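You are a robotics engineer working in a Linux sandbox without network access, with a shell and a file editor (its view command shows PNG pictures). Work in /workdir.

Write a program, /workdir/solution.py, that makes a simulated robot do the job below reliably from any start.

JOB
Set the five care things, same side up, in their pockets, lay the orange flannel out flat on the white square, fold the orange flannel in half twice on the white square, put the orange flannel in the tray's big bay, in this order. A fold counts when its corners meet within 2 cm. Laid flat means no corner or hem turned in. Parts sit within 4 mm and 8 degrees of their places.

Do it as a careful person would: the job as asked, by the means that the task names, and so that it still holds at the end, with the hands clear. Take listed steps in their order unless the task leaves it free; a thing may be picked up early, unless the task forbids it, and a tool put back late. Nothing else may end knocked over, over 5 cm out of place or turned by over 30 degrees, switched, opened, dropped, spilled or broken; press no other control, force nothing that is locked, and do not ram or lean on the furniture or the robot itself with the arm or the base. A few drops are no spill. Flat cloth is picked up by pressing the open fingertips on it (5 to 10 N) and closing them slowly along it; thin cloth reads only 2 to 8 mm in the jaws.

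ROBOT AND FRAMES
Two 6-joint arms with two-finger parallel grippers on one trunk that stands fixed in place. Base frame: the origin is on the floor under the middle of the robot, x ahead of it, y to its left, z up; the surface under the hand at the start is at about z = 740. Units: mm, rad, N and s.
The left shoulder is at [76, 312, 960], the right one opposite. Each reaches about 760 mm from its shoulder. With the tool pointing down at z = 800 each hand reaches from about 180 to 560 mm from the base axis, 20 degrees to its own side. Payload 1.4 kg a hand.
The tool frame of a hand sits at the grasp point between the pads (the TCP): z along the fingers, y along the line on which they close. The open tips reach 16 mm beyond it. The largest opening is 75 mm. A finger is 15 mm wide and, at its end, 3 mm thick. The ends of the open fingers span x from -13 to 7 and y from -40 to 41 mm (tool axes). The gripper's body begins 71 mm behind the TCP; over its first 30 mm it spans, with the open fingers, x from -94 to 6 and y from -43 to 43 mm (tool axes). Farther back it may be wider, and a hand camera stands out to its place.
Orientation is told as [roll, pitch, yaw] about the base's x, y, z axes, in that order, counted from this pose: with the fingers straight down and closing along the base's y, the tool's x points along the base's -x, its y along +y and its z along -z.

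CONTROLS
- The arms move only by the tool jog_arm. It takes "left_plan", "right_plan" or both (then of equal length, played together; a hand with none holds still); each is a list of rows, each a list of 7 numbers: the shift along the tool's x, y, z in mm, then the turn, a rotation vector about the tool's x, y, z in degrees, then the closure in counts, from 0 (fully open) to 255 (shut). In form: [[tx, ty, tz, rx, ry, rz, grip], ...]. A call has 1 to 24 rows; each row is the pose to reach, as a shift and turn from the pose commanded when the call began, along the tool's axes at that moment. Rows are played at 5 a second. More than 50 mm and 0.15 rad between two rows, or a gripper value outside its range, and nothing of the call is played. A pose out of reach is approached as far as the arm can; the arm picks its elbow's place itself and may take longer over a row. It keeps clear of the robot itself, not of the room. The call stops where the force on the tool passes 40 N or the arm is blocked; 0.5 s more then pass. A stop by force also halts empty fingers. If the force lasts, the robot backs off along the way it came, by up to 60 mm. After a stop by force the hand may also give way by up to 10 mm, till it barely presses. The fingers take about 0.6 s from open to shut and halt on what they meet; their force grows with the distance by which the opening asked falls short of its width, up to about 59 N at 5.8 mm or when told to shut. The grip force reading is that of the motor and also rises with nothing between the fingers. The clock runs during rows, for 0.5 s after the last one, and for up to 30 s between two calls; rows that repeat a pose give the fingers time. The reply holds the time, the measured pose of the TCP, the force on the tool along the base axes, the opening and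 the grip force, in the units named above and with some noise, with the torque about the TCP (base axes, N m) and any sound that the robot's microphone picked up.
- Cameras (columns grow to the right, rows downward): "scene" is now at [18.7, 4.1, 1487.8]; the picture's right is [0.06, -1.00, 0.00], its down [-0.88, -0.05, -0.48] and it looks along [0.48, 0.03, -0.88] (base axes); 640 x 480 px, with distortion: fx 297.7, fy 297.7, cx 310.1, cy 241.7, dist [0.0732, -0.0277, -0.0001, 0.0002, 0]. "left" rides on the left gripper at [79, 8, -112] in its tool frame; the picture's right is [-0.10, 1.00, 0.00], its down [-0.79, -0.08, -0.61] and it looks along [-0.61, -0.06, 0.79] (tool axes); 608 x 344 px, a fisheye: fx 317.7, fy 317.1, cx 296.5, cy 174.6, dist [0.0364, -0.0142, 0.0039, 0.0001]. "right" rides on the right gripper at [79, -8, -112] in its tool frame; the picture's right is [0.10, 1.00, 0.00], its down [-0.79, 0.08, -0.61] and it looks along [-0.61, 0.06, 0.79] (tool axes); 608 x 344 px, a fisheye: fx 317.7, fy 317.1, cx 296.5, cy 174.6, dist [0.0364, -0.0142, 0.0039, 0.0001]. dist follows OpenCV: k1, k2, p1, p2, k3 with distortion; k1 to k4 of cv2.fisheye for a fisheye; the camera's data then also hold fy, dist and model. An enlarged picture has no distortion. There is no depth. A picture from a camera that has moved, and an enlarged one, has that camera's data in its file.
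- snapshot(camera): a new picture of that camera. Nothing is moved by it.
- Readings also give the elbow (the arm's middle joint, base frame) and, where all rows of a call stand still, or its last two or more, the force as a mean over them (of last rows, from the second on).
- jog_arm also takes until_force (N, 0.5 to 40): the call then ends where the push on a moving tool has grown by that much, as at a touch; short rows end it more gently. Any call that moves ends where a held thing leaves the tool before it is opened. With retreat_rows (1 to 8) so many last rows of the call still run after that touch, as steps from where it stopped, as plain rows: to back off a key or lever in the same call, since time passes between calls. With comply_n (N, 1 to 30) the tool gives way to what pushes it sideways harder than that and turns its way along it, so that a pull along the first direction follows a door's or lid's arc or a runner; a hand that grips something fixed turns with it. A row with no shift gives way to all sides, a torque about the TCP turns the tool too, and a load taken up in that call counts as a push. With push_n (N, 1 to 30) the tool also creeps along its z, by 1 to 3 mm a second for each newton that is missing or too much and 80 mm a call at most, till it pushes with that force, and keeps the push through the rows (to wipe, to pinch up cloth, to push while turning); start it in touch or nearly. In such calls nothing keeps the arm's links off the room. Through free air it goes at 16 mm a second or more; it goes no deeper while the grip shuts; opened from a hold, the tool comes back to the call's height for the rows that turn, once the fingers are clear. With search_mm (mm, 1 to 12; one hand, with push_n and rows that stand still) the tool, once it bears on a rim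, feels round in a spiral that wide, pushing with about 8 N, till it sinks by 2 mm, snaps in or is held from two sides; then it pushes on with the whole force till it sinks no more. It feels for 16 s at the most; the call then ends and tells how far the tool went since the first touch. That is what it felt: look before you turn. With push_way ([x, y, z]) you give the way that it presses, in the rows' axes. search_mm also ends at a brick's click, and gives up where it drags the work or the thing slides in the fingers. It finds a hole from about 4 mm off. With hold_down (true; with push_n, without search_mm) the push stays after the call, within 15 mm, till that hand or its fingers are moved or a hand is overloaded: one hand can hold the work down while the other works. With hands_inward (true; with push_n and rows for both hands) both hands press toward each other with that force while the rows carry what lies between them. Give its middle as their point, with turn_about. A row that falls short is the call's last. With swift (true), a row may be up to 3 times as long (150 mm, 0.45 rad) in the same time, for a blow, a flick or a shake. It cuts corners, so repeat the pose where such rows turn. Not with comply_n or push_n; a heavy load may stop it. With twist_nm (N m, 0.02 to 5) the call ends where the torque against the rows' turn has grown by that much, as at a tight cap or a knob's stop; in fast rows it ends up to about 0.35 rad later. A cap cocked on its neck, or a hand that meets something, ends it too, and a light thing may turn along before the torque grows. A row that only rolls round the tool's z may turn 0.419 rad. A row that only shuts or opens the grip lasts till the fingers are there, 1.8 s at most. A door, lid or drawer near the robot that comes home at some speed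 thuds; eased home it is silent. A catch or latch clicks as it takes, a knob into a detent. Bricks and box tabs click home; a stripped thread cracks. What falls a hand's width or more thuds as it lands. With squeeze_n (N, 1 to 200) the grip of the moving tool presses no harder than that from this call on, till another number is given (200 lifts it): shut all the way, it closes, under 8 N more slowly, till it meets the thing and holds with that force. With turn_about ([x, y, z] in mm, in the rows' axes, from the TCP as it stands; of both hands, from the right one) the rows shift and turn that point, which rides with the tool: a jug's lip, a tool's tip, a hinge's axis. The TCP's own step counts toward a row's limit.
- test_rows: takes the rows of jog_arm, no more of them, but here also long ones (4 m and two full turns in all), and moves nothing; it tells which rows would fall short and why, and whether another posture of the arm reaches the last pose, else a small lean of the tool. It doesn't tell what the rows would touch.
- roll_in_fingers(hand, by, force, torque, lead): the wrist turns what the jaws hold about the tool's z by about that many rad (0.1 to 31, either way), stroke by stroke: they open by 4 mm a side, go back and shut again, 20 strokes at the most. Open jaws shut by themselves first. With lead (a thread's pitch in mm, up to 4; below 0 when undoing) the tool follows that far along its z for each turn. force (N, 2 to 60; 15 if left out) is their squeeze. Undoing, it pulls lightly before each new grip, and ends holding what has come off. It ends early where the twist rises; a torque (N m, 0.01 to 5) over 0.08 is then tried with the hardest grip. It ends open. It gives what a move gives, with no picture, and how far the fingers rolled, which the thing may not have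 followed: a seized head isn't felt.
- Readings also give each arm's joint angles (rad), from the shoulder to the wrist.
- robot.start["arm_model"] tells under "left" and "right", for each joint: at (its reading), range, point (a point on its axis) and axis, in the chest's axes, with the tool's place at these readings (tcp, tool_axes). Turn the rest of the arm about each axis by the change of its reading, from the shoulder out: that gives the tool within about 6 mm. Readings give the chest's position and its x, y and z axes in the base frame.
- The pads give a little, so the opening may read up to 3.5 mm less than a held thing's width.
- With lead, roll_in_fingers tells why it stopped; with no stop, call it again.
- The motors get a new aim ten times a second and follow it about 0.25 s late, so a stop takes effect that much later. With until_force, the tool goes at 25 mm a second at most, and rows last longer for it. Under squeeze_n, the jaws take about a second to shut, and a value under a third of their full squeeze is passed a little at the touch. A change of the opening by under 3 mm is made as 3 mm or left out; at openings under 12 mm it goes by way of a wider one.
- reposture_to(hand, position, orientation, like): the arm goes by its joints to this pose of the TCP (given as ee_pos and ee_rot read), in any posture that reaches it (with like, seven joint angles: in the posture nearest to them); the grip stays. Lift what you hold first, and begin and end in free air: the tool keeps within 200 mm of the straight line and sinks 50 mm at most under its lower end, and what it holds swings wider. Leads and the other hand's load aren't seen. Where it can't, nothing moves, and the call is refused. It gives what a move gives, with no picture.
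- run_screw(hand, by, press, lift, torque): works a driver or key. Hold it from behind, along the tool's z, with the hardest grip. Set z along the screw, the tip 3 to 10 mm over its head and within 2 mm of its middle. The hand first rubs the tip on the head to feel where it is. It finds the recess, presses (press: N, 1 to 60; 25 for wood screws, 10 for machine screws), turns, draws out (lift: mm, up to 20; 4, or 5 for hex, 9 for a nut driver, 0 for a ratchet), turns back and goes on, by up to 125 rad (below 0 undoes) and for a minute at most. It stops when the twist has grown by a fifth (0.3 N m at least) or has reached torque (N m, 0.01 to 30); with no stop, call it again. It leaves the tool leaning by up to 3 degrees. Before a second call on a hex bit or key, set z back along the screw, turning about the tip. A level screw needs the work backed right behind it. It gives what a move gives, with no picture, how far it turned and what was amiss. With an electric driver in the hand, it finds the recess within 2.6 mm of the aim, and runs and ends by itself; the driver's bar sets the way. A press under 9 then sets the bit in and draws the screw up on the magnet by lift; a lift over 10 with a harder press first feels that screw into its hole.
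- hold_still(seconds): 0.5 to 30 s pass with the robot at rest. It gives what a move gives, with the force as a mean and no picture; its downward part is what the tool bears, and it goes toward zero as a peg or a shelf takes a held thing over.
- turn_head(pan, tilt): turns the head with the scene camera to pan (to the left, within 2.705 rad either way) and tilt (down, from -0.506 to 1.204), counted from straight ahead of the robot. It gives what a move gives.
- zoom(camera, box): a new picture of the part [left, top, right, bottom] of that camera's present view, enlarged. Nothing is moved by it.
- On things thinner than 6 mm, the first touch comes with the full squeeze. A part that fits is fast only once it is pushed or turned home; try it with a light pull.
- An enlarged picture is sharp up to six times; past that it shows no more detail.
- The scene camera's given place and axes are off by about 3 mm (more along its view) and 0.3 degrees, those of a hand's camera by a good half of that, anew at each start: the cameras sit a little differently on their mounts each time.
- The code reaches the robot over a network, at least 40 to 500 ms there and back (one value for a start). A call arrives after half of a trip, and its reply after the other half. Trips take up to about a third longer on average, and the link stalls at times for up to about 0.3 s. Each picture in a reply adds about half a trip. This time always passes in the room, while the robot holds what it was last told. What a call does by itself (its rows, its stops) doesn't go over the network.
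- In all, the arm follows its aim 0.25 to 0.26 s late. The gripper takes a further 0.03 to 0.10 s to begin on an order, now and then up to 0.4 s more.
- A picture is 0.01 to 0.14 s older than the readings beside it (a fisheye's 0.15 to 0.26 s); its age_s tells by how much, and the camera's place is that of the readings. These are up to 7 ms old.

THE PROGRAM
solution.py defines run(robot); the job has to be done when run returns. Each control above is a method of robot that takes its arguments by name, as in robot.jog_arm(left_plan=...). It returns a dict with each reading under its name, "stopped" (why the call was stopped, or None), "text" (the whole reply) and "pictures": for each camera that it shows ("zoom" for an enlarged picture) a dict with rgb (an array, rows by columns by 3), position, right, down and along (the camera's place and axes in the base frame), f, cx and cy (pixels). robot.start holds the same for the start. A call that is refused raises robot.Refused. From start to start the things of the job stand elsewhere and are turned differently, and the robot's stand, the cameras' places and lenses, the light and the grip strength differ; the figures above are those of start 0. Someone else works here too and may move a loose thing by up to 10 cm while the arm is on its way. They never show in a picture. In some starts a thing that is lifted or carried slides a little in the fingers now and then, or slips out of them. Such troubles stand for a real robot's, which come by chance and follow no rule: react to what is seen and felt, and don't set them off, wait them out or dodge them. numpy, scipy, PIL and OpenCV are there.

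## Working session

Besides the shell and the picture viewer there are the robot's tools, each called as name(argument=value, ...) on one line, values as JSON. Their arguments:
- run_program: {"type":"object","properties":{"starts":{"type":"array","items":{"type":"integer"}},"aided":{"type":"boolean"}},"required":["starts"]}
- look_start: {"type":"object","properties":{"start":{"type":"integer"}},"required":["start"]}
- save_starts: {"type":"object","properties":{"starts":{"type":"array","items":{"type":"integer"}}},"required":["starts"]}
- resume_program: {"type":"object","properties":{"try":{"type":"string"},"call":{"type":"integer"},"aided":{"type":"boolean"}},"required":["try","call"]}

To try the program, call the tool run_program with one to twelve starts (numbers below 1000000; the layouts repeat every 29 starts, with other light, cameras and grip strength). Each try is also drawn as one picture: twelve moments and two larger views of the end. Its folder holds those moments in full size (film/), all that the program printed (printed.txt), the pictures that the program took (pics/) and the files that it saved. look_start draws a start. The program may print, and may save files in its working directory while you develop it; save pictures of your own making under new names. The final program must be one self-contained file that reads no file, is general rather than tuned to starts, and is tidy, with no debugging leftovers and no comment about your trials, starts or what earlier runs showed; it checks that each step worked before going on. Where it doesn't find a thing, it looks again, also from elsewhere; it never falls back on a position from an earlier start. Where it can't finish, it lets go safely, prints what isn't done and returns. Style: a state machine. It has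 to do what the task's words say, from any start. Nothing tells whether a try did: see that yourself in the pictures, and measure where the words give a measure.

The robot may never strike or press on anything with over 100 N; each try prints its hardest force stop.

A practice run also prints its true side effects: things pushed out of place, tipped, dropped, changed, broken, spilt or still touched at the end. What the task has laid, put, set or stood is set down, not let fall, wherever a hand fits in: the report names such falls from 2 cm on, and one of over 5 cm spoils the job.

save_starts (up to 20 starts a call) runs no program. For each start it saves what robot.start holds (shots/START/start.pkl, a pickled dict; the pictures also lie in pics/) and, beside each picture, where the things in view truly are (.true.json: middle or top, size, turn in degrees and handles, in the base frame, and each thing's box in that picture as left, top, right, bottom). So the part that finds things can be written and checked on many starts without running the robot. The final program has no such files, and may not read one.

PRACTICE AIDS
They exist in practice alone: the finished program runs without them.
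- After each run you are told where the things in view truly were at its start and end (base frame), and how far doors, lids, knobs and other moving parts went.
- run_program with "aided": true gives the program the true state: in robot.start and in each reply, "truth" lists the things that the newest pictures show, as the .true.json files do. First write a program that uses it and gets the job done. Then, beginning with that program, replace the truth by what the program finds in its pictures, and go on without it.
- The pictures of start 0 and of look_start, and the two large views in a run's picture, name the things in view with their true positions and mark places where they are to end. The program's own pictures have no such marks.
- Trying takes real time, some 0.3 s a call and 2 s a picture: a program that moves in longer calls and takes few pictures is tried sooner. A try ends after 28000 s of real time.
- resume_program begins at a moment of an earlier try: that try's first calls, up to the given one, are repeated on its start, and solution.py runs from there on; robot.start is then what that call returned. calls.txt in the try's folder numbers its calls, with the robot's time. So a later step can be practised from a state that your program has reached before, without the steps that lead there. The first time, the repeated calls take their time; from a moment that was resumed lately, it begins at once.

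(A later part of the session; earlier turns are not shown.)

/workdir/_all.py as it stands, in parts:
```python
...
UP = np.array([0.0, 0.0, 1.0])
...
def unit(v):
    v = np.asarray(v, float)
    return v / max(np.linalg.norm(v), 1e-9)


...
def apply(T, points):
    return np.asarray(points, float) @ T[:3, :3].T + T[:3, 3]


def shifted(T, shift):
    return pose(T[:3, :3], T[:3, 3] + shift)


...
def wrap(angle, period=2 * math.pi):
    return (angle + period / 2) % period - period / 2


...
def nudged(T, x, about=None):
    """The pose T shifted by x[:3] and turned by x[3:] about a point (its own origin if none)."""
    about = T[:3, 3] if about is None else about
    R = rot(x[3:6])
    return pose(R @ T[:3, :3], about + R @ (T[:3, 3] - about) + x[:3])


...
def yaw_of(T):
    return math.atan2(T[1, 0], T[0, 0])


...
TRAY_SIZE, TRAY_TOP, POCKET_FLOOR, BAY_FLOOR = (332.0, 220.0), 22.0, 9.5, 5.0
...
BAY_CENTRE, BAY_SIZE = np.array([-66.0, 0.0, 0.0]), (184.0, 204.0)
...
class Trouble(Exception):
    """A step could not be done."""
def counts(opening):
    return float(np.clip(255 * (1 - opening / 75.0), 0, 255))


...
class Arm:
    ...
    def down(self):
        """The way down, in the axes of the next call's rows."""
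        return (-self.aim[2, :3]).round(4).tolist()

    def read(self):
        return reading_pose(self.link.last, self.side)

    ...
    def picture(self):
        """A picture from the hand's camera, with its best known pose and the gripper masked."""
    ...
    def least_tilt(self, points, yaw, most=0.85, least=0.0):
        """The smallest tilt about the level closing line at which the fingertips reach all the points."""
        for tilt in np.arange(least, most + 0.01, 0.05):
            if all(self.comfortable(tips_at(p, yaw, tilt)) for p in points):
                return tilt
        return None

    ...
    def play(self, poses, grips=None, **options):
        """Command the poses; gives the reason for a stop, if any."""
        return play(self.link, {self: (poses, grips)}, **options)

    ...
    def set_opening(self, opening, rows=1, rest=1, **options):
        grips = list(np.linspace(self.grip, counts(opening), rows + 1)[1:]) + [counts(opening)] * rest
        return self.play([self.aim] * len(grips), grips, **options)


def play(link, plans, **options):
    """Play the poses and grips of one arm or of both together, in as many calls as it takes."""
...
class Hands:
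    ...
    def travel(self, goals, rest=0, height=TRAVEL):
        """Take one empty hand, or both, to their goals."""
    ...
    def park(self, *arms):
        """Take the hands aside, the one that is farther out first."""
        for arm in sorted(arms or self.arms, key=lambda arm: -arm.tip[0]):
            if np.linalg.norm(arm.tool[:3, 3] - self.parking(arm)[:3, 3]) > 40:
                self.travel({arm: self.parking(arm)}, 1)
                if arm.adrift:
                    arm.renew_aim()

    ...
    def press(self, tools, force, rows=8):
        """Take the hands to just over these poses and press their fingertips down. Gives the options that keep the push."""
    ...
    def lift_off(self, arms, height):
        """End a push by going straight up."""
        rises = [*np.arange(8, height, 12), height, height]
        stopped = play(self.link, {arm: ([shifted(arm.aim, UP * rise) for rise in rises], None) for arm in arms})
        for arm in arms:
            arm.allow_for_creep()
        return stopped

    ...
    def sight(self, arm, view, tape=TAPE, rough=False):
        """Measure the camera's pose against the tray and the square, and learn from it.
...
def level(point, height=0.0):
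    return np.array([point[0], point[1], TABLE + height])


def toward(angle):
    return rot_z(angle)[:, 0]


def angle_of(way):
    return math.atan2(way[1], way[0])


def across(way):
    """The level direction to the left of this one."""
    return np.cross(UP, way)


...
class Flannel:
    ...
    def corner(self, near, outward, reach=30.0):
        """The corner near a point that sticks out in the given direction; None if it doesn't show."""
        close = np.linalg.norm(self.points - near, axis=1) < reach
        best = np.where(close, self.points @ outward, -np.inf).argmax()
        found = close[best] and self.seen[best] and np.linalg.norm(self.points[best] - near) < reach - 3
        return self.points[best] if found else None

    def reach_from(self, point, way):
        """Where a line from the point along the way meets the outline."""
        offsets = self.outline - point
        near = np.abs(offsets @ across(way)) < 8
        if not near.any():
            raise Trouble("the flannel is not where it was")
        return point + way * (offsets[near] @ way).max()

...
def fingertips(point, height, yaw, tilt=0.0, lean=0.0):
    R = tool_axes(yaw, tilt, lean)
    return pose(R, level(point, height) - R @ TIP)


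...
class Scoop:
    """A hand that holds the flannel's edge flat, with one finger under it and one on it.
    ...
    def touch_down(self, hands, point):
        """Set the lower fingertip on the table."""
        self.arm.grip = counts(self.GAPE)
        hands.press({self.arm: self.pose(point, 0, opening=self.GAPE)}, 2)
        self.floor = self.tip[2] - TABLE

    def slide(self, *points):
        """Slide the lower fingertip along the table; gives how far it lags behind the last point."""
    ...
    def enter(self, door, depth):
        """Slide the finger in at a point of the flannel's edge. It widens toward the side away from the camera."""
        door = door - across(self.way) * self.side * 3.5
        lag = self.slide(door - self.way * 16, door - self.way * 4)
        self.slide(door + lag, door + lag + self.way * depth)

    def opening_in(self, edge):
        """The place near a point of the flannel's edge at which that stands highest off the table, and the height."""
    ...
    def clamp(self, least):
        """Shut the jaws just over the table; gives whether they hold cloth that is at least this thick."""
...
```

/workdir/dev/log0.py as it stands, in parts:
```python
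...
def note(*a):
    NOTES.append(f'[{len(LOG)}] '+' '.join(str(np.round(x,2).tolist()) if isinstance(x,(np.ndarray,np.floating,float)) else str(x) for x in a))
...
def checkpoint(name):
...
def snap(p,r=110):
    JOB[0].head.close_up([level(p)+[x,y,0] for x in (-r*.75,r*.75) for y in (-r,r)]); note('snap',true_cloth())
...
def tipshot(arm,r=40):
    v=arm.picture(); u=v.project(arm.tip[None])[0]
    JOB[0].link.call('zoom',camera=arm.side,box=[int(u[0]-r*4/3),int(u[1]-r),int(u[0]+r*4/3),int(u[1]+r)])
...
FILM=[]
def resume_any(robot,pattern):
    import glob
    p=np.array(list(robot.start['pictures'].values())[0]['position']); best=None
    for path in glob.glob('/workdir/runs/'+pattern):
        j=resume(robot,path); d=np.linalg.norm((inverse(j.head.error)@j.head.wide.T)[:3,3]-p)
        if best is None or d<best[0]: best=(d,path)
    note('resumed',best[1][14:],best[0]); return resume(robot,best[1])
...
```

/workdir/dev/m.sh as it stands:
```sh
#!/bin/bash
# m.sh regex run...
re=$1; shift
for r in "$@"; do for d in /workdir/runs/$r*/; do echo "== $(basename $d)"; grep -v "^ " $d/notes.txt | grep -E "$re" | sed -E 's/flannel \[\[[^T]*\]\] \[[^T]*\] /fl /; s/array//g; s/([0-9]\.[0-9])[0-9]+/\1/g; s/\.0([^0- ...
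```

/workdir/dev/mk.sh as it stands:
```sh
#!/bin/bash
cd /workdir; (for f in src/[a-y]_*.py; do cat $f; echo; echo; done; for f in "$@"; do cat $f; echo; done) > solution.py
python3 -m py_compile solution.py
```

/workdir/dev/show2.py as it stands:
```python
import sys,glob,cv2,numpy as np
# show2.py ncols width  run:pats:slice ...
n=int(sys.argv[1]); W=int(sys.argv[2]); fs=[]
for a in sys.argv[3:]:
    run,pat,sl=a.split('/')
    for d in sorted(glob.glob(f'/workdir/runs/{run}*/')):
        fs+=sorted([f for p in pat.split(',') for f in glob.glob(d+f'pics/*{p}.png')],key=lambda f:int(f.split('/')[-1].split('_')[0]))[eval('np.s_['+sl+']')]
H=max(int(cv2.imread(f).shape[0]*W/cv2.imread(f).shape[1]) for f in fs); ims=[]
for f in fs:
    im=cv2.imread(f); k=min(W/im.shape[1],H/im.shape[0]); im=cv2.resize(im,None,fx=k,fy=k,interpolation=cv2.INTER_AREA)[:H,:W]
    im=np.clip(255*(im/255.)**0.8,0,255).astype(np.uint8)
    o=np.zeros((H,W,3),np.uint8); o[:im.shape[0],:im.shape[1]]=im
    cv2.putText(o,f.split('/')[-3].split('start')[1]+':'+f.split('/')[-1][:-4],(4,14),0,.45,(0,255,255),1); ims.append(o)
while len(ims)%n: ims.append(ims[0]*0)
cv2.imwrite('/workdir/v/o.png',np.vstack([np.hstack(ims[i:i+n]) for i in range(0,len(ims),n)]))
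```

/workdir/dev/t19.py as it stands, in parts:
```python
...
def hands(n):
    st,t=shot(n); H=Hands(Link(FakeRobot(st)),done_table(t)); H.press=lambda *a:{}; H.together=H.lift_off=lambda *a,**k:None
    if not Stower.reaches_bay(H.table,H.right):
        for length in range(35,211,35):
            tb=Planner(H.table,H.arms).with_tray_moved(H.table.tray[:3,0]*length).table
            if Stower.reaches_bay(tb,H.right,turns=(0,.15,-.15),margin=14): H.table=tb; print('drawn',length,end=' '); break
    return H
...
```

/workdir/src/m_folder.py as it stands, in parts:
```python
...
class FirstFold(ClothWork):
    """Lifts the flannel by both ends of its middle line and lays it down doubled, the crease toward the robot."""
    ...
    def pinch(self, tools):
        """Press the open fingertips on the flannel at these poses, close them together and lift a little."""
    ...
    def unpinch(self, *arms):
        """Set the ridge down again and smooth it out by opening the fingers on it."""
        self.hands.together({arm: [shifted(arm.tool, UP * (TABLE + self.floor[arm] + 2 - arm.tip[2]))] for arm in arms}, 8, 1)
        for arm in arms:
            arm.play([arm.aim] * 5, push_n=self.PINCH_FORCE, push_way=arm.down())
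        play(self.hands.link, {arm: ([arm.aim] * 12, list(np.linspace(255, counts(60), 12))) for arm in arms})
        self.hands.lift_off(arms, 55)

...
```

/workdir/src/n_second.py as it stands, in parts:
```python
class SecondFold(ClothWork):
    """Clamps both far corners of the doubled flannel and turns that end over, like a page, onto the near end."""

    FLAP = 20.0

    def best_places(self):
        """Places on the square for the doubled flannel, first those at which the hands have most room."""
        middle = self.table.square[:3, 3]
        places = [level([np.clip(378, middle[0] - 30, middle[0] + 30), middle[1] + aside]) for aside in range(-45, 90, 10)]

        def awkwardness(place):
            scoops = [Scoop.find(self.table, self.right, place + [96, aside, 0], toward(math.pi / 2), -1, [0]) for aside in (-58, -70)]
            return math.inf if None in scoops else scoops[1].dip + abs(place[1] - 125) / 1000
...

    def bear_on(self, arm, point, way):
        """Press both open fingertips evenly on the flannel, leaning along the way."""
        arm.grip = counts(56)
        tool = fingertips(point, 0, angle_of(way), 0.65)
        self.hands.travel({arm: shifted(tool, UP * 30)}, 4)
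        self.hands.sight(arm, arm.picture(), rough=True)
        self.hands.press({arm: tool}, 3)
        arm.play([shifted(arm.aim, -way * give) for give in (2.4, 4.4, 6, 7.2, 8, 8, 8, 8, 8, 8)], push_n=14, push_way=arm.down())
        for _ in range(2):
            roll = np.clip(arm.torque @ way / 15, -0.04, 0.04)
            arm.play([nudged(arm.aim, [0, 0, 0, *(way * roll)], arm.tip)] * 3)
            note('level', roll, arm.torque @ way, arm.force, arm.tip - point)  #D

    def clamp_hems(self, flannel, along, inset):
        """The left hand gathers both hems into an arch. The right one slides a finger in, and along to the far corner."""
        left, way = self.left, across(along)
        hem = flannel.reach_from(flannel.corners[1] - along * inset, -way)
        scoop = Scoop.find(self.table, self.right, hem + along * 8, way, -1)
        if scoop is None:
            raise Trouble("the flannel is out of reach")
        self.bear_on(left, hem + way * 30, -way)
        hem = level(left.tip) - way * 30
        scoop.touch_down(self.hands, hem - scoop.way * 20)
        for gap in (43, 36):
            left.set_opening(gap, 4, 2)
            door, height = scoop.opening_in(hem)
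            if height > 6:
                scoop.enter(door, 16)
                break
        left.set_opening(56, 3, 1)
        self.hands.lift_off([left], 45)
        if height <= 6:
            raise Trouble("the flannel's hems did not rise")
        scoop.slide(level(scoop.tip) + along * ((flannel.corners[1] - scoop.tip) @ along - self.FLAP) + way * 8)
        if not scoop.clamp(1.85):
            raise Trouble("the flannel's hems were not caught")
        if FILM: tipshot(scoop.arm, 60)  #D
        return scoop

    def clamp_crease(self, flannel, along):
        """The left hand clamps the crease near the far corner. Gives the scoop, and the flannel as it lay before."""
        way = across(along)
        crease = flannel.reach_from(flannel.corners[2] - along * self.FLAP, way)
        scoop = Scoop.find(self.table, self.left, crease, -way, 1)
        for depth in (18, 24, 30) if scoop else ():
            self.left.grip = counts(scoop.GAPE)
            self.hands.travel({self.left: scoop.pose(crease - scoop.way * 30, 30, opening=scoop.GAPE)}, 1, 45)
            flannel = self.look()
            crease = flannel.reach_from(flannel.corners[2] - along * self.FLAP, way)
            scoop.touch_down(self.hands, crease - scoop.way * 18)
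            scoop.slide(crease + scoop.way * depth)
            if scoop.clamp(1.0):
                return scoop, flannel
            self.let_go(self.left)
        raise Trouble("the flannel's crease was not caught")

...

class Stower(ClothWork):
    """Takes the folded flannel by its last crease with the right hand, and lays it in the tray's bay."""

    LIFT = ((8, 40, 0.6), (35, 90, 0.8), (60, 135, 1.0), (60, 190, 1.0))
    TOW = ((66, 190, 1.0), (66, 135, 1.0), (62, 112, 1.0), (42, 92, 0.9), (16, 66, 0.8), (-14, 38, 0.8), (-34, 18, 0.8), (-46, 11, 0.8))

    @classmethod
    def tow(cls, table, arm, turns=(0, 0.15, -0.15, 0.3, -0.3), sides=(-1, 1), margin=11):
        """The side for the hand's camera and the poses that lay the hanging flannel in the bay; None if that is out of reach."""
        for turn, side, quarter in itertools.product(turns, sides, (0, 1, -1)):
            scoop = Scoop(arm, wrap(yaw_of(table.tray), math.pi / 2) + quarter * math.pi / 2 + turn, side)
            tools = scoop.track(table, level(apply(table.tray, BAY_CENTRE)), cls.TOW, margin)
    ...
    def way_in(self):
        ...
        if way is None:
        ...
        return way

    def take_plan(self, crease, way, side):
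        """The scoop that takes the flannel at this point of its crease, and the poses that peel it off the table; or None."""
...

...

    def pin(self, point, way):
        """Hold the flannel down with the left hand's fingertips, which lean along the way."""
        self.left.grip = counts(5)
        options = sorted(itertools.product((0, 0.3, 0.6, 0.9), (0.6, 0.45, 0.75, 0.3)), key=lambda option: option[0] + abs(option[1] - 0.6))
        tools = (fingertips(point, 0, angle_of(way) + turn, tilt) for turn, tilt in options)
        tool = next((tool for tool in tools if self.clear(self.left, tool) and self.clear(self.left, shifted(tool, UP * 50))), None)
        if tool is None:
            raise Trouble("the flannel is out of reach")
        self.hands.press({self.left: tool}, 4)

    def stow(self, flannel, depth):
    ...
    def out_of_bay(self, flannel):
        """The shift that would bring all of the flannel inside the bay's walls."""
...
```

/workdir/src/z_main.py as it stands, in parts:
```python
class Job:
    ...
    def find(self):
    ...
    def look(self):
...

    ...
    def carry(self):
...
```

View /workdir/v/o.png

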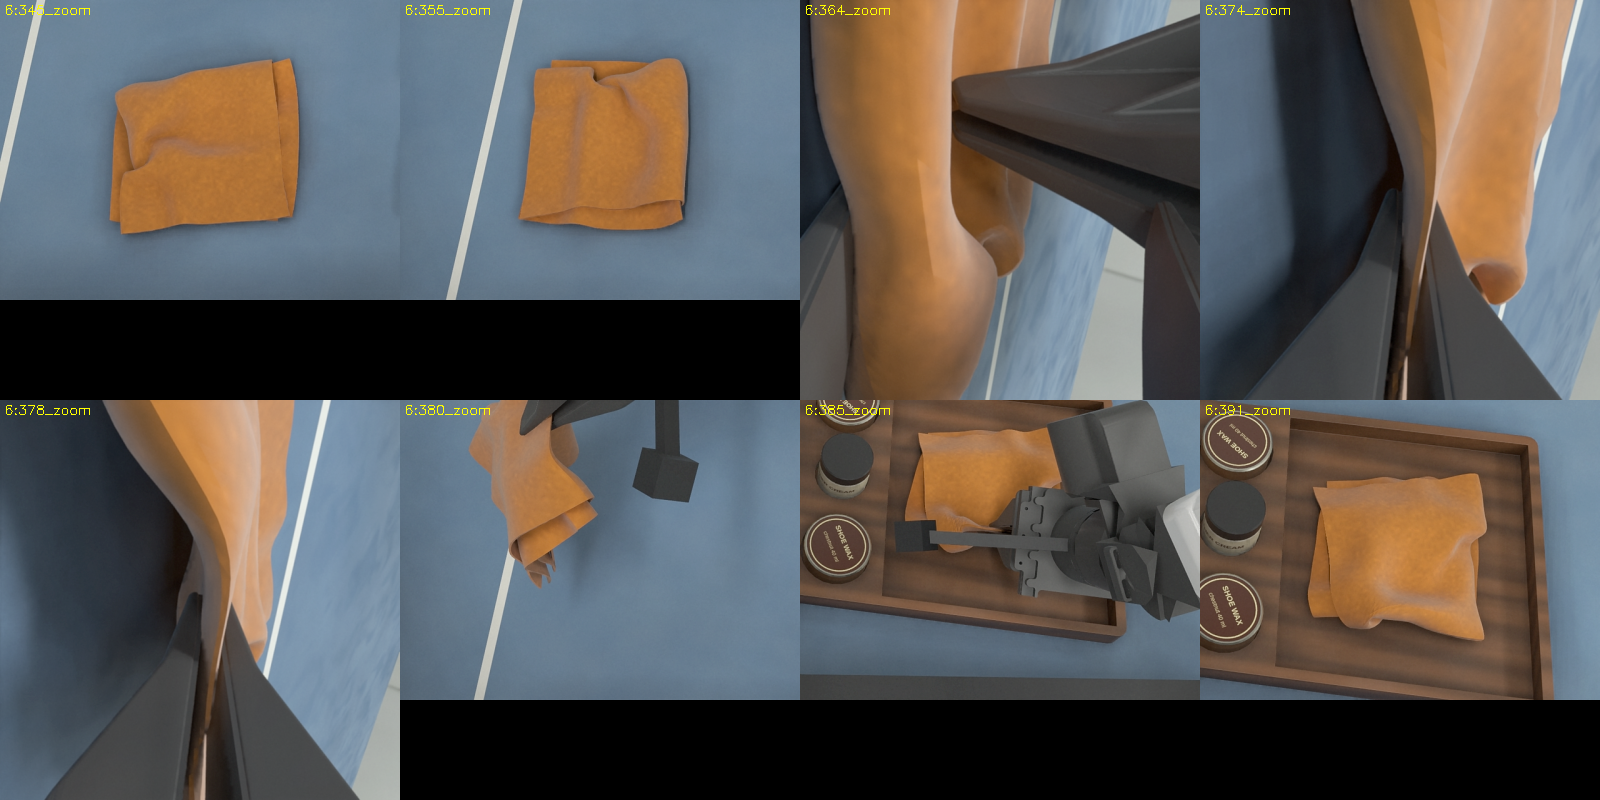

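```bash
cd /workdir && cp src/n_second.py dev/n_129.py && python3 - <<'EOF'
s=open('src/n_second.py').read()
# shared hem work
a=s.index('    def bear_on(self')
b=s.index('    def clamp_crease')
s=s[:a]+'''    def clamp_hems(self, flannel, along, inset):
        """The right hand slides a finger under both hems, and along to the far corner."""
        way = across(along)
        hem = flannel.reach_from(flannel.corners[1] - along * inset, -way)
        scoop = Scoop.find(self.table, self.right, hem + along * 8, way, -1)
        if scoop is None:
            raise Trouble("the flannel is out of reach")
        self.get_under(scoop, hem, way, 16)
        scoop.slide(level(scoop.tip) + along * ((flannel.corners[1] - scoop.tip) @ along - self.FLAP) + way * 8)
        if not scoop.clamp(1.85):
            raise Trouble("the flannel's hems were not caught")
        if FILM: tipshot(scoop.arm, 60)  #D
        return scoop

'''+s[b:]
head='''class HemWork(ClothWork):
    """Gets a finger of the right hand under hems that lie on each other."""

    def bear_on(self, arm, point, way):
        """Press both open fingertips evenly on the flannel, leaning along the way."""
        arm.grip = counts(56)
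        tool = fingertips(point, 0, angle_of(way), 0.65)
        self.hands.travel({arm: shifted(tool, UP * 30)}, 4)
        self.hands.sight(arm, arm.picture(), rough=True)
        self.hands.press({arm: tool}, 3)
        arm.play([shifted(arm.aim, -way * give) for give in (2.4, 4.4, 6, 7.2, 8, 8, 8, 8, 8, 8)], push_n=14, push_way=arm.down())
        for _ in range(2):
            roll = np.clip(arm.torque @ way / 15, -0.04, 0.04)
            arm.play([nudged(arm.aim, [0, 0, 0, *(way * roll)], arm.tip)] * 3)
            note('level', roll, arm.torque @ way, arm.force, arm.tip - point)  #D

    def get_under(self, scoop, hem, way, depth, back=30):
        """The left hand gathers the hems into an arch, the scoop's finger slides in, and the left hand leaves."""
        left = self.left
        self.bear_on(left, hem + way * back, -way)
        hem = level(left.tip) - way * back
        scoop.touch_down(self.hands, hem - scoop.way * 20)
        for gap in (43, 36):
            left.set_opening(gap, 4, 2)
            door, height = scoop.opening_in(hem)
            if height > 6:
                scoop.enter(door, depth)
                break
        left.set_opening(56, 3, 1)
        self.hands.lift_off([left], 45)
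        if height <= 6:
            raise Trouble("the flannel's hems did not rise")


'''
s=head+s.replace('class SecondFold(ClothWork)','class SecondFold(HemWork)').replace('class Stower(ClothWork)','class Stower(HemWork)')
a=s.index('    def pin(self')
b=s.index('        if FILM: tipshot(scoop.arm, 60)  #D\n        self.carry([{self.right: lift[0]}]')
s=s[:a]+'''    def stow(self, flannel, inset):
        side, tow = self.way_in()
        way = toward(flannel.turn + math.pi / 2)
        hem = flannel.reach_from(flannel.corners[0] - across(way) * inset, -way)
        plan = self.take_plan(hem, way, side)
        if plan is None:
            raise Trouble("the flannel is out of reach")
        scoop, lift = plan
        self.get_under(scoop, hem, way, 20, 36)
        self.hands.park(self.left)
        scoop.slide(level(scoop.tip) + scoop.way * 10)
        if FILM: snap(self.right.tip, 120)  #D
        if not scoop.clamp(2.8):
            raise Trouble("the flannel's hems were not caught")
'''+s[b:]
open('src/n_second.py','w').write(s)
EOF
cat > dev/c2.py <<'EOF'
@guarded
def run(robot):
    j=resume_any(robot,'126_*/ck_f2.pkl'); f=Stower(j.hands,j.head); FILM.append(1); j.folder=None
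    f.stow(f.look(),48); j.hands.park(); note(f.out_of_bay(f.look())); checkpoint('in')
EOF
dev/mk.sh dev/log0.py src/z_main.py dev/c2.py
```

```text
(no output)
```

resume_program(try="126_start6", call=293, aided=true)

```text
start 6: the program ran to its end; ended at 675 s after 39 calls; force stops 0; side effects: flannel is still touched; picture: runs/130_start6/film.png
truly, at the start (base frame, mm): wooden care tray middle [347.0, -151.0, 751.0], turned 83.0 degrees; small wax tin middle [298.0, 447.0, 753.0], turned -70.0 degrees; crepe eraser middle [304.0, -412.0, 754.0], turned 3.0 degrees; small wax tin middle [663.0, -275.0, 753.0], turned 16.0 degrees; cream jar middle [620.0, 274.0, 764.0], turned -89.0 degrees; welt brush middle [548.0, 495.0, 758.0], turned -154.0 degrees; orange flannel middle [491.0, 185.0, 749.0], its own corners [[398.0, 99.0, 741.0], [533.0, 30.0, 743.0], [588.0, 272.0, 741.0], [446.0, 336.0, 741.0]], 57% lying open; white square top [347.0, 180.0, 740.0], turned -90.0 degrees; tray's big bay top [339.0, -217.0, 745.0], turned 83.0 degrees
truly, at the end (base frame, mm): wooden care tray middle [347.0, -151.0, 751.0], turned 83.0 degrees; small wax tin middle [286.0, -78.0, 762.0], turned -161.0 degrees; crepe eraser middle [294.0, -11.0, 763.0], turned 83.0 degrees; small wax tin middle [423.0, -93.0, 762.0], turned 43.0 degrees; cream jar middle [355.0, -87.0, 773.0], turned -138.0 degrees; welt brush middle [399.0, -24.0, 767.0], turned -97.0 degrees; orange flannel middle [314.0, 196.0, 751.0], its own corners [[261.0, 139.0, 742.0], [278.0, 133.0, 752.0], [269.0, 125.0, 761.0], [267.0, 126.0, 770.0]], 26% lying open; white square top [347.0, 180.0, 740.0], turned -90.0 degrees
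EXC
```

```bash
cd /workdir && dev/m.sh '.' 130; python3 dev/show2.py 4 400 130/zoom/-12:
```

```text
== 130_start6
[0] resumed 126_start6/ck_f2.pkl 0.0
[2] fl 126 TRUE2 max 12 rel [3,-8] [2,-11] [1,-9] at [259,135,741]
[5] sight left [1.4,-1.2,-0.7] [0.1,-0.1,0.2] 0.9 317
[7] pressed (([-0.7,-0.4,4.6]),([-0.3,1.2 ,3.3]))
[9] level -0 -0 [-2.7,4.6,16.8] [-0.2,-0.1,3.4]
[10] level -0 -0 [-2.5,4.3,16.4] [-0.3,-0.1,3.5]
[13] pressed (([-1.7,-0.2,5.2]),([-0.8 ,-2.8,3.5]))
[15] opening 5 11.5 [-2,-1.5,-1,0.5,2.5,4,5.5,7,9,10.5,11.5,12.5,7,3.5,2.5,3,3.5,4.5,5] 21.9
[18] slid 5.4 -0.3 1.3 [-1,-2.9,3.1]
[21] slid 5.4 -8.6 0.8 [0.8,-17.5,6.9]
[28] slid 5.4 -1.4 0.1 [0.8,-6.9,7.2]
[31] snap TRUE2 max 13 rel [6,-5] [-2,-8] [-2,-8] at [263,143,741]
[33] shut right 3.1 43.8
[37] beneath 1 3.1
[39] Traceback (most recent call last):
<run_path>.Trouble: a layer of the flannel was missed
```

View /workdir/v/o.png

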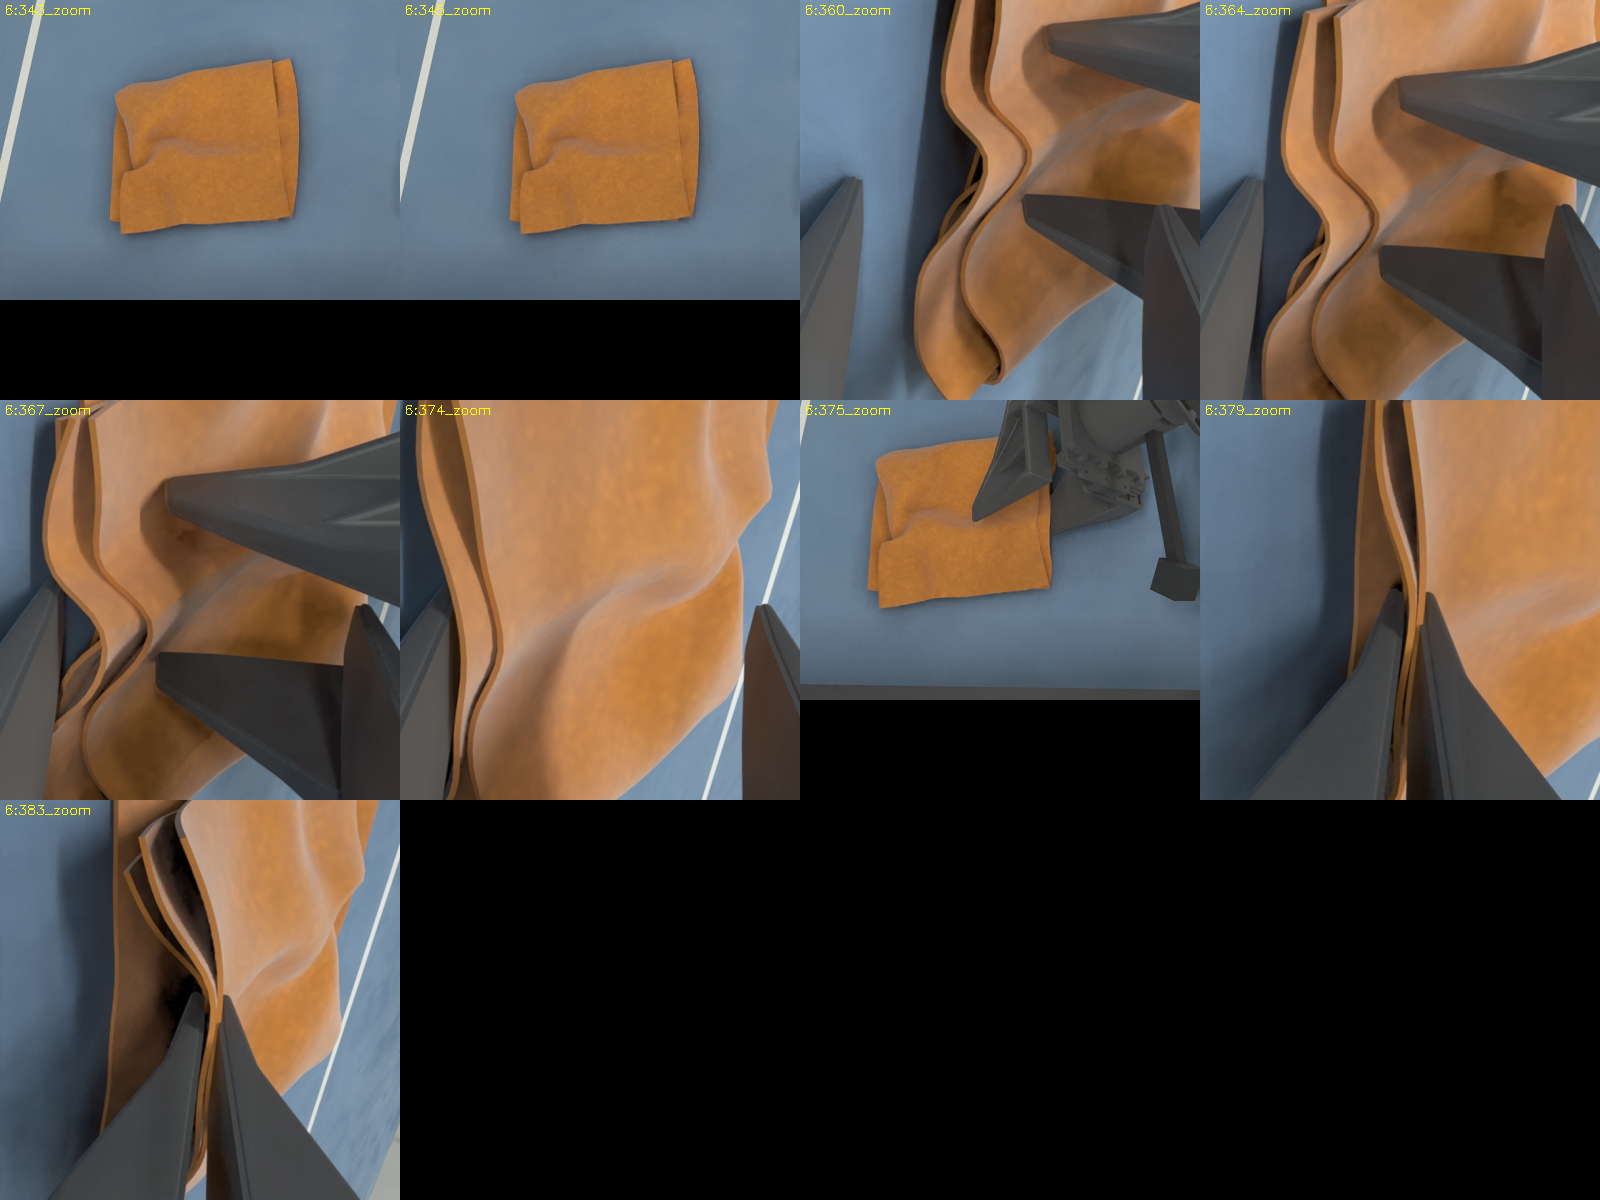

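```bash
cd /workdir && python3 - <<'EOF'
s=open('src/n_second.py').read()
s=s.replace('''    def bear_on(self, arm, point, way):
        """Press both open fingertips evenly on the flannel, leaning along the way."""
        arm.grip = counts(56)
''','''    def bear_on(self, arm, point, way):
        """Press both open fingertips evenly on the flannel, leaning along the way."""
        arm.grip = counts(self.GAPS[0])
''')
s=s.replace("def get_under(self, scoop, hem, way, depth, back=30):","def get_under(self, scoop, hem, way, depth):")
s=s.replace("way * back","way * self.BACK").replace("for gap in (43, 36):","for gap in self.GAPS[1:]:").replace("left.set_opening(56, 3, 1)","left.set_opening(self.GAPS[0], 3, 1)")
s=s.replace("    FLAP = 20.0\n","    GAPS, BACK, FLAP = (56, 43, 36), 30.0, 20.0\n")
s=s.replace("    LIFT = ((8, 40","    GAPS, BACK = (73, 49, 40), 40.0\n    LIFT = ((8, 40")
s=s.replace("self.get_under(scoop, hem, way, 20, 36)","self.get_under(scoop, hem, way, 24)").replace("scoop.slide(level(scoop.tip) + scoop.way * 10)","scoop.slide(level(scoop.tip) + scoop.way * 6)")
open('src/n_second.py','w').write(s)
EOF
sed -i 's/f.look(),48/f.look(),56/' dev/c2.py; dev/mk.sh dev/log0.py src/z_main.py dev/c2.py
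```

```text
(no output)
```

resume_program(try="126_start6", call=293, aided=true)

```text
start 6: the program ran to its end; ended at 676 s after 39 calls; force stops 0; side effects: flannel is still touched; picture: runs/131_start6/film.png
truly, at the start (base frame, mm): wooden care tray middle [347.0, -151.0, 751.0], turned 83.0 degrees; small wax tin middle [298.0, 447.0, 753.0], turned -70.0 degrees; crepe eraser middle [304.0, -412.0, 754.0], turned 3.0 degrees; small wax tin middle [663.0, -275.0, 753.0], turned 16.0 degrees; cream jar middle [620.0, 274.0, 764.0], turned -89.0 degrees; welt brush middle [548.0, 495.0, 758.0], turned -154.0 degrees; orange flannel middle [491.0, 185.0, 749.0], its own corners [[398.0, 99.0, 741.0], [533.0, 30.0, 743.0], [588.0, 272.0, 741.0], [446.0, 336.0, 741.0]], 57% lying open; white square top [347.0, 180.0, 740.0], turned -90.0 degrees; tray's big bay top [339.0, -217.0, 745.0], turned 83.0 degrees
truly, at the end (base frame, mm): wooden care tray middle [347.0, -151.0, 751.0], turned 83.0 degrees; small wax tin middle [286.0, -78.0, 762.0], turned -161.0 degrees; crepe eraser middle [294.0, -11.0, 763.0], turned 83.0 degrees; small wax tin middle [423.0, -93.0, 762.0], turned 43.0 degrees; cream jar middle [355.0, -87.0, 773.0], turned -138.0 degrees; welt brush middle [399.0, -24.0, 767.0], turned -97.0 degrees; orange flannel middle [321.0, 191.0, 752.0], its own corners [[272.0, 130.0, 741.0], [285.0, 123.0, 758.0], [281.0, 119.0, 763.0], [282.0, 138.0, 794.0]], 26% lying open; white square top [347.0, 180.0, 740.0], turned -90.0 degrees
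EXC
```

```bash
cd /workdir && dev/m.sh '.' 131; python3 dev/show2.py 4 400 131/zoom/2:
```

```text
== 131_start6
[0] resumed 126_start6/ck_f2.pkl 0.0
[2] fl 126 TRUE2 max 12 rel [3,-8] [2,-11] [1,-9] at [259,135,741]
[5] sight left [1.4,-1.4,-0.6] [0.1,-0.1,0.2] 0.8 313
[7] pressed (([-0.2,-0,5]),([-1,0.9,2.9]))
[9] level 0 0 [-2.4,4.2,16.6] [0.1,-0,3.4]
[10] level 0 0 [-2.4,3.9,16.1] [0.1,-0,3.4]
[13] pressed (([-1.2,-0.5,5.3]),([-1,-3.1,3.6]))
[15] opening 7 11.7 [-2,-1,-0.5,0.5,2,3,3.5,5,6.5,9,10.5,12.5,12,3,1,0.5,0.5,1,2] 24.1
[18] slid 5.4 -0.5 1.6 [-0.9,-3.5,3.9]
[21] slid 5.4 -9.2 0.9 [0.9,-17.9,6.9]
[28] slid 5.4 -1.4 1.4 [-0.5,-4.2,4.1]
[31] snap TRUE2 max 18 rel [4,-9] [1,-12] [5,-13] at [265,142,741]
[33] shut right 3.4 46
[37] beneath 1 3.1
[39] Traceback (most recent call last):
<run_path>.Trouble: a layer of the flannel was missed
```

View /workdir/v/o.png

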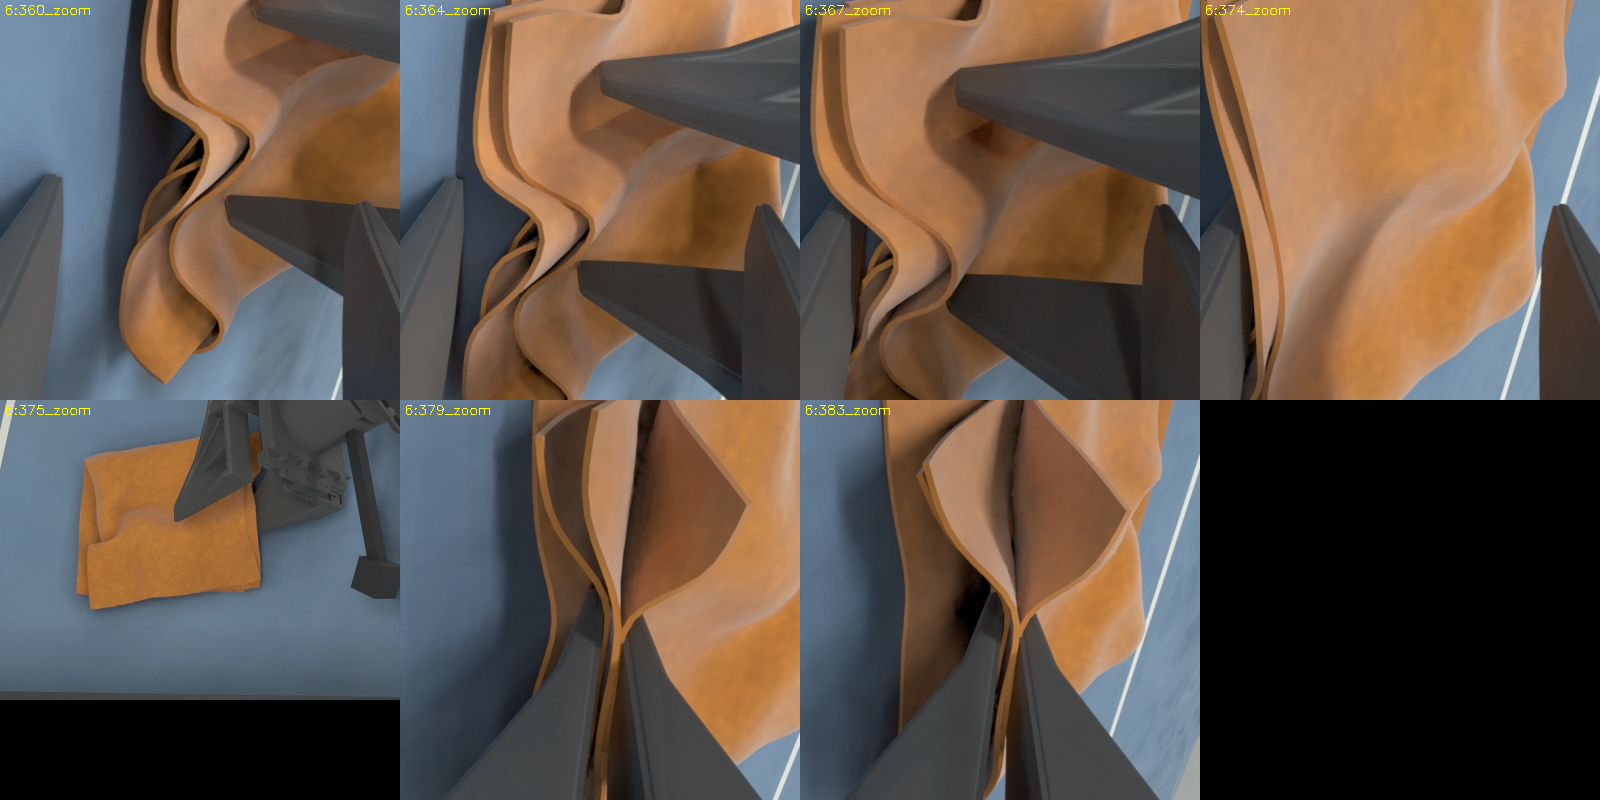

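```bash
cd /workdir && grep -h -A3 '\] opening' runs/1{1,2}*/notes.txt | grep -E 'opening|slid' | cut -c1-190 | head -90
```

```text
[15] opening -2.0 11.64 [-14.0, 9.5, 2.5, 3.0, 3.5, 4.5, 7.0, 10.0, 12.5, 12.0, 9.5, 7.0, 5.0, 3.5, 2.0, 1.0, 0.0, -1.0, -1.5]
[18] slid None 3.35 -1.89 -6.09 [-2.37, -8.16, 4.61]
[16] opening -3.0 9.32 [-14.0, -14.0, -14.0, 2.5, 3.0, 3.5, 4.5, 7.0, 10.5, 9.5, 5.5, 3.5, 2.5, 1.5, 1.0, 0.5, 0.0, -0.5, -1.5] 15.34
[19] slid None 3.5 -1.03 -1.06 [-2.25, -3.99, 3.77]
[22] slid None 3.5 0.95 -3.37 [-3.14, -4.29, 3.38]
[16] opening -15.0 7.64 [-14.0, -14.0, -14.0, -14.0, 9.0, 8.5, 7.0, 8.5, 7.0, 4.0, 2.5, 3.0, 3.0, 3.0, 2.0, 1.0, 0.0, -1.0, -2.0] 17.73
[19] slid None 3.47 0.23 -2.52 [-2.68, -3.86, 3.47]
[22] slid None 3.47 -9.7 -3.49 [0.56, -15.57, 5.93]
[16] opening -6.0 8.82 [-14.0, -14.0, 2.0, 2.0, 3.0, 4.0, 6.5, 10.0, 9.0, 5.5, 4.0, 3.0, 2.5, 2.0, 1.0, 0.5, -0.5, -1.0, -1.5] 17.81
[19] slid None 3.86 -0.02 -1.6 [-1.87, -3.5, 3.12]
[22] slid None 3.86 -3.24 -2.26 [-2.23, -9.16, 4.85]
[16] opening -7.0 9.23 [-14.0, -14.0, 2.0, 2.5, 3.0, 4.0, 7.0, 9.5, 10.5, 6.0, 4.5, 3.5, 3.0, 2.0, 1.5, 0.5, -0.5, -1.0, -1.5] 18.85
[19] slid None 3.86 -0.09 -1.99 [-1.7, -3.29, 3.35]
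[22] slid None 3.86 -1.15 -3.07 [-2.96, -7.55, 4.29]
[29] slid None 3.86 0.8 3.28 [-4.92, -5.12, 3.1]
```

```bash
cd /workdir && grep -E '\] (opening|slid)' runs/12[0-6]*/notes.txt | cut -c6-200; ls runs/126_start6/pics | tail -30 | tr '\n' ' '; python3 dev/show2.py 4 400 126/zoom/-12:
```

```text
122_start6/notes.txt:[15] opening -2.0 11.64 [-14.0, 9.5, 2.5, 3.0, 3.5, 4.5, 7.0, 10.0, 12.5, 12.0, 9.5, 7.0, 5.0, 3.5, 2.0, 1.0, 0.0, -1.0, -1.5]
122_start6/notes.txt:[18] slid None 3.35 -1.89 -6.09 [-2.37, -8.16, 4.61]
123_start6/notes.txt:[16] opening -3.0 9.32 [-14.0, -14.0, -14.0, 2.5, 3.0, 3.5, 4.5, 7.0, 10.5, 9.5, 5.5, 3.5, 2.5, 1.5, 1.0, 0.5, 0.0, -0.5, -1.5] 15.34
123_start6/notes.txt:[19] slid None 3.5 -1.03 -1.06 [-2.25, -3.99, 3.77]
123_start6/notes.txt:[22] slid None 3.5 0.95 -3.37 [-3.14, -4.29, 3.38]
123_start6/notes.txt:[38] slid None -0.07 -1.01 -2.45 [2.52, 5.91, 2.76]
124_start6/notes.txt:[16] opening -15.0 7.64 [-14.0, -14.0, -14.0, -14.0, 9.0, 8.5, 7.0, 8.5, 7.0, 4.0, 2.5, 3.0, 3.0, 3.0, 2.0, 1.0, 0.0, -1.0, -2.0] 17.73
124_start6/notes.txt:[19] slid None 3.47 0.23 -2.52 [-2.68, -3.86, 3.47]
124_start6/notes.txt:[22] slid None 3.47 -9.7 -3.49 [0.56, -15.57, 5.93]
124_start6/notes.txt:[39] slid None 0.46 -6.95 -2.25 [1.67, 4.64, 1.42]
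125_start6/notes.txt:[16] opening -6.0 8.82 [-14.0, -14.0, 2.0, 2.0, 3.0, 4.0, 6.5, 10.0, 9.0, 5.5, 4.0, 3.0, 2.5, 2.0, 1.0, 0.5, -0.5, -1.0, -1.5] 17.81
125_start6/notes.txt:[19] slid None 3.86 -0.02 -1.6 [-1.87, -3.5, 3.12]
125_start6/notes.txt:[22] slid None 3.86 -3.24 -2.26 [-2.23, -9.16, 4.85]
125_start6/notes.txt:[42] slid None 0.3 -1.84 -1.72 [1.57, 4.85, 2.3]
126_start6/notes.txt:[16] opening -7.0 9.23 [-14.0, -14.0, 2.0, 2.5, 3.0, 4.0, 7.0, 9.5, 10.5, 6.0, 4.5, 3.5, 3.0, 2.0, 1.5, 0.5, -0.5, -1.0, -1.5] 18.85
126_start6/notes.txt:[19] slid None 3.86 -0.09 -1.99 [-1.7, -3.29, 3.35]
126_start6/notes.txt:[22] slid None 3.86 -1.15 -3.07 [-2.96, -7.55, 4.29]
126_start6/notes.txt:[29] slid None 3.86 0.8 3.28 [-4.92, -5.12, 3.1]
126_start6/notes.txt:[41] slid None 0.6 -1.57 -2.16 [1.5, 5.14, 2.1]
306_zoom.json 306_zoom.png 309_right.json 309_right.png 310_zoom.json 310_zoom.png 312_scene.json 312_scene.png 313_zoom.json 313_zoom.png 317_left.json 317_left.png 318_zoom.json 318_zoom.png 322_scene.json 322_scene.png 323_zoom.json 323_zoom.png 325_right.json 325_right.png 326_right.json 326_right.png 327_zoom.json 327_zoom.png 331_zoom.json 331_zoom.png 339_scene.json 339_scene.png 340_zoom.json 340_zoom.png 
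```

View /workdir/v/o.png

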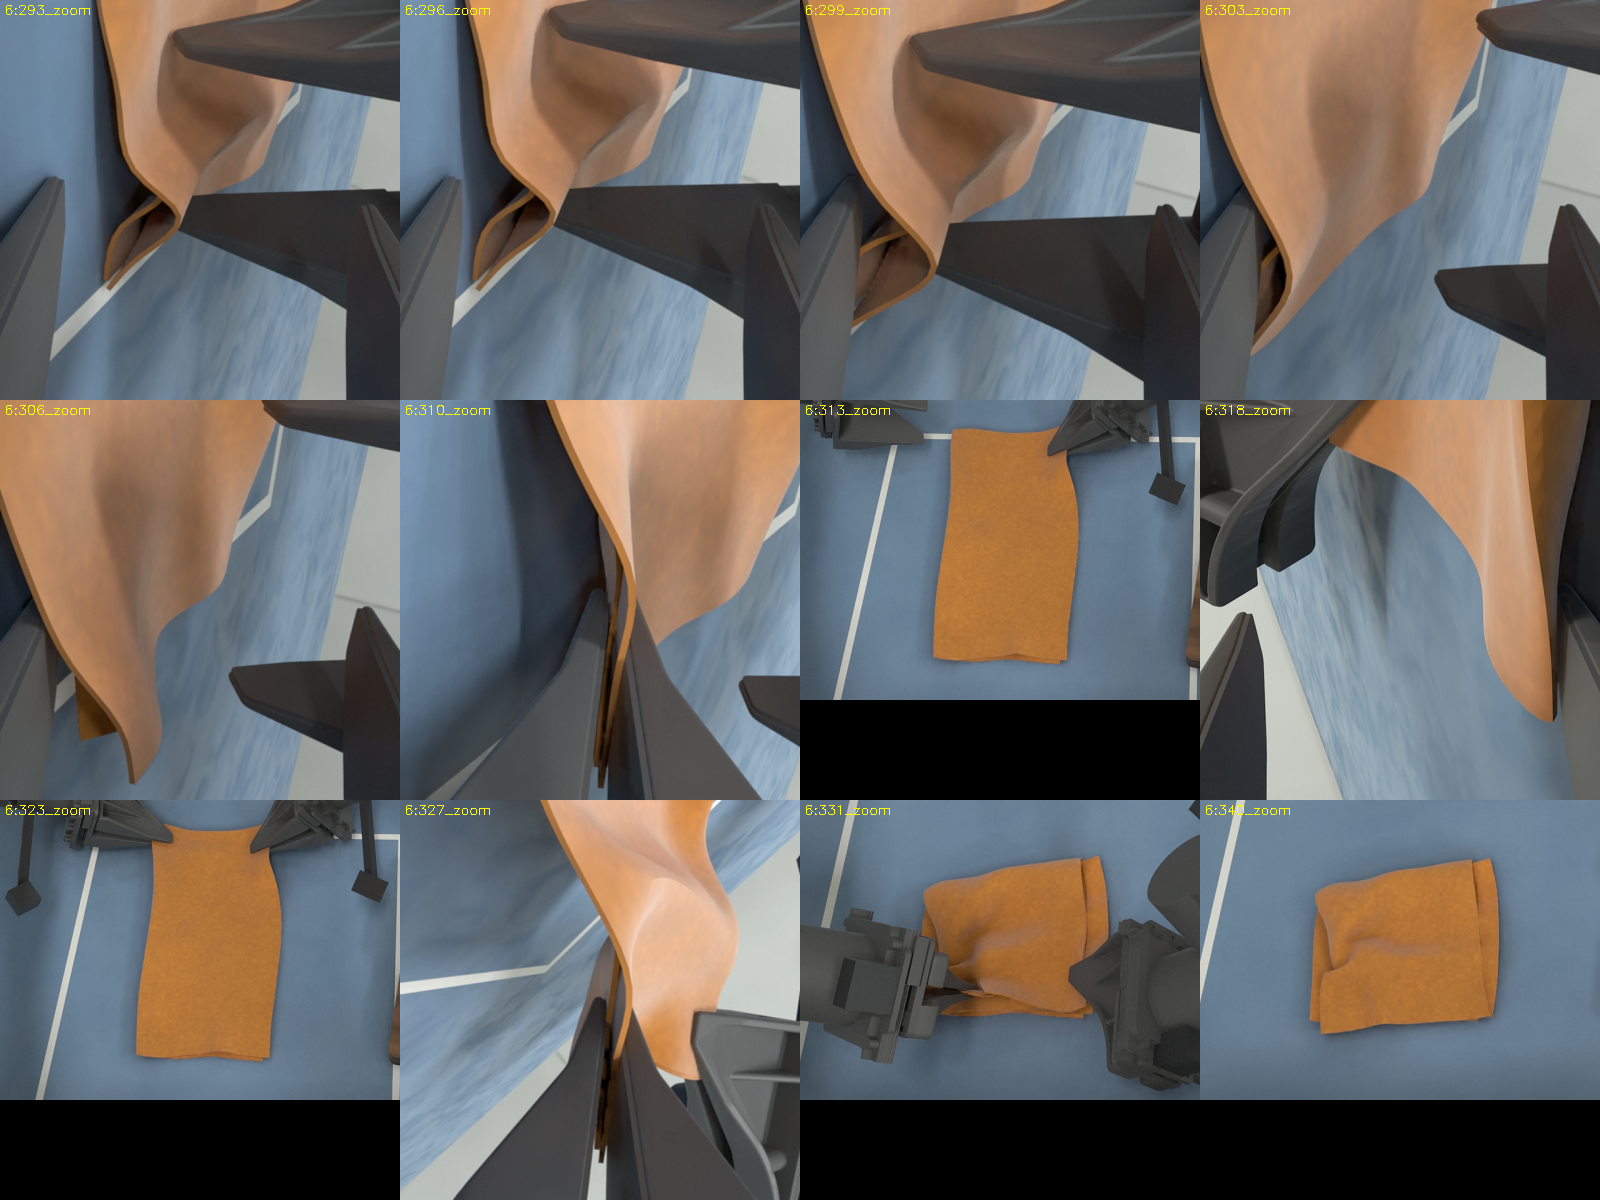

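```bash
cd /workdir && cat > dev/c2.py <<'EOF'
@guarded
def run(robot):
    j=resume_any(robot,'126_*/ck_f2.pkl'); f=FirstFold(j.hands,j.head); FILM.append(1); j.folder=None; R=f.right
    fl=f.look(); yaw=fl.turn+math.pi/2; p=fl.middle+unit(fl.corners[0]-fl.middle)*14
    tilt=R.least_tilt([p,level(p,100)],yaw); note(tilt)
    R.grip=counts(56)
    f.pinch({R:fingertips(p,0,yaw,tilt)}); snap(p,120)
    f.carry([{R:fingertips(p,100,yaw,tilt)}],10,3); snap(p,140); tipshot(R,130)
    bay=level(apply(f.table.tray,BAY_CENTRE)); yaw2=wrap(yaw_of(f.table.tray)-yaw,math.pi/2)+yaw
    f.carry([{R:fingertips(p,130,yaw,tilt)},{R:fingertips(bay,130,yaw2,0)},{R:fingertips(bay,70,yaw2,0)}],20,3); snap(bay,150); tipshot(R,130)
    f.floor[R]=BAY_FLOOR+4
    f.unpinch(R); j.hands.park(); f.look()
EOF
dev/mk.sh dev/log0.py src/z_main.py dev/c2.py
```

```text
(no output)
```

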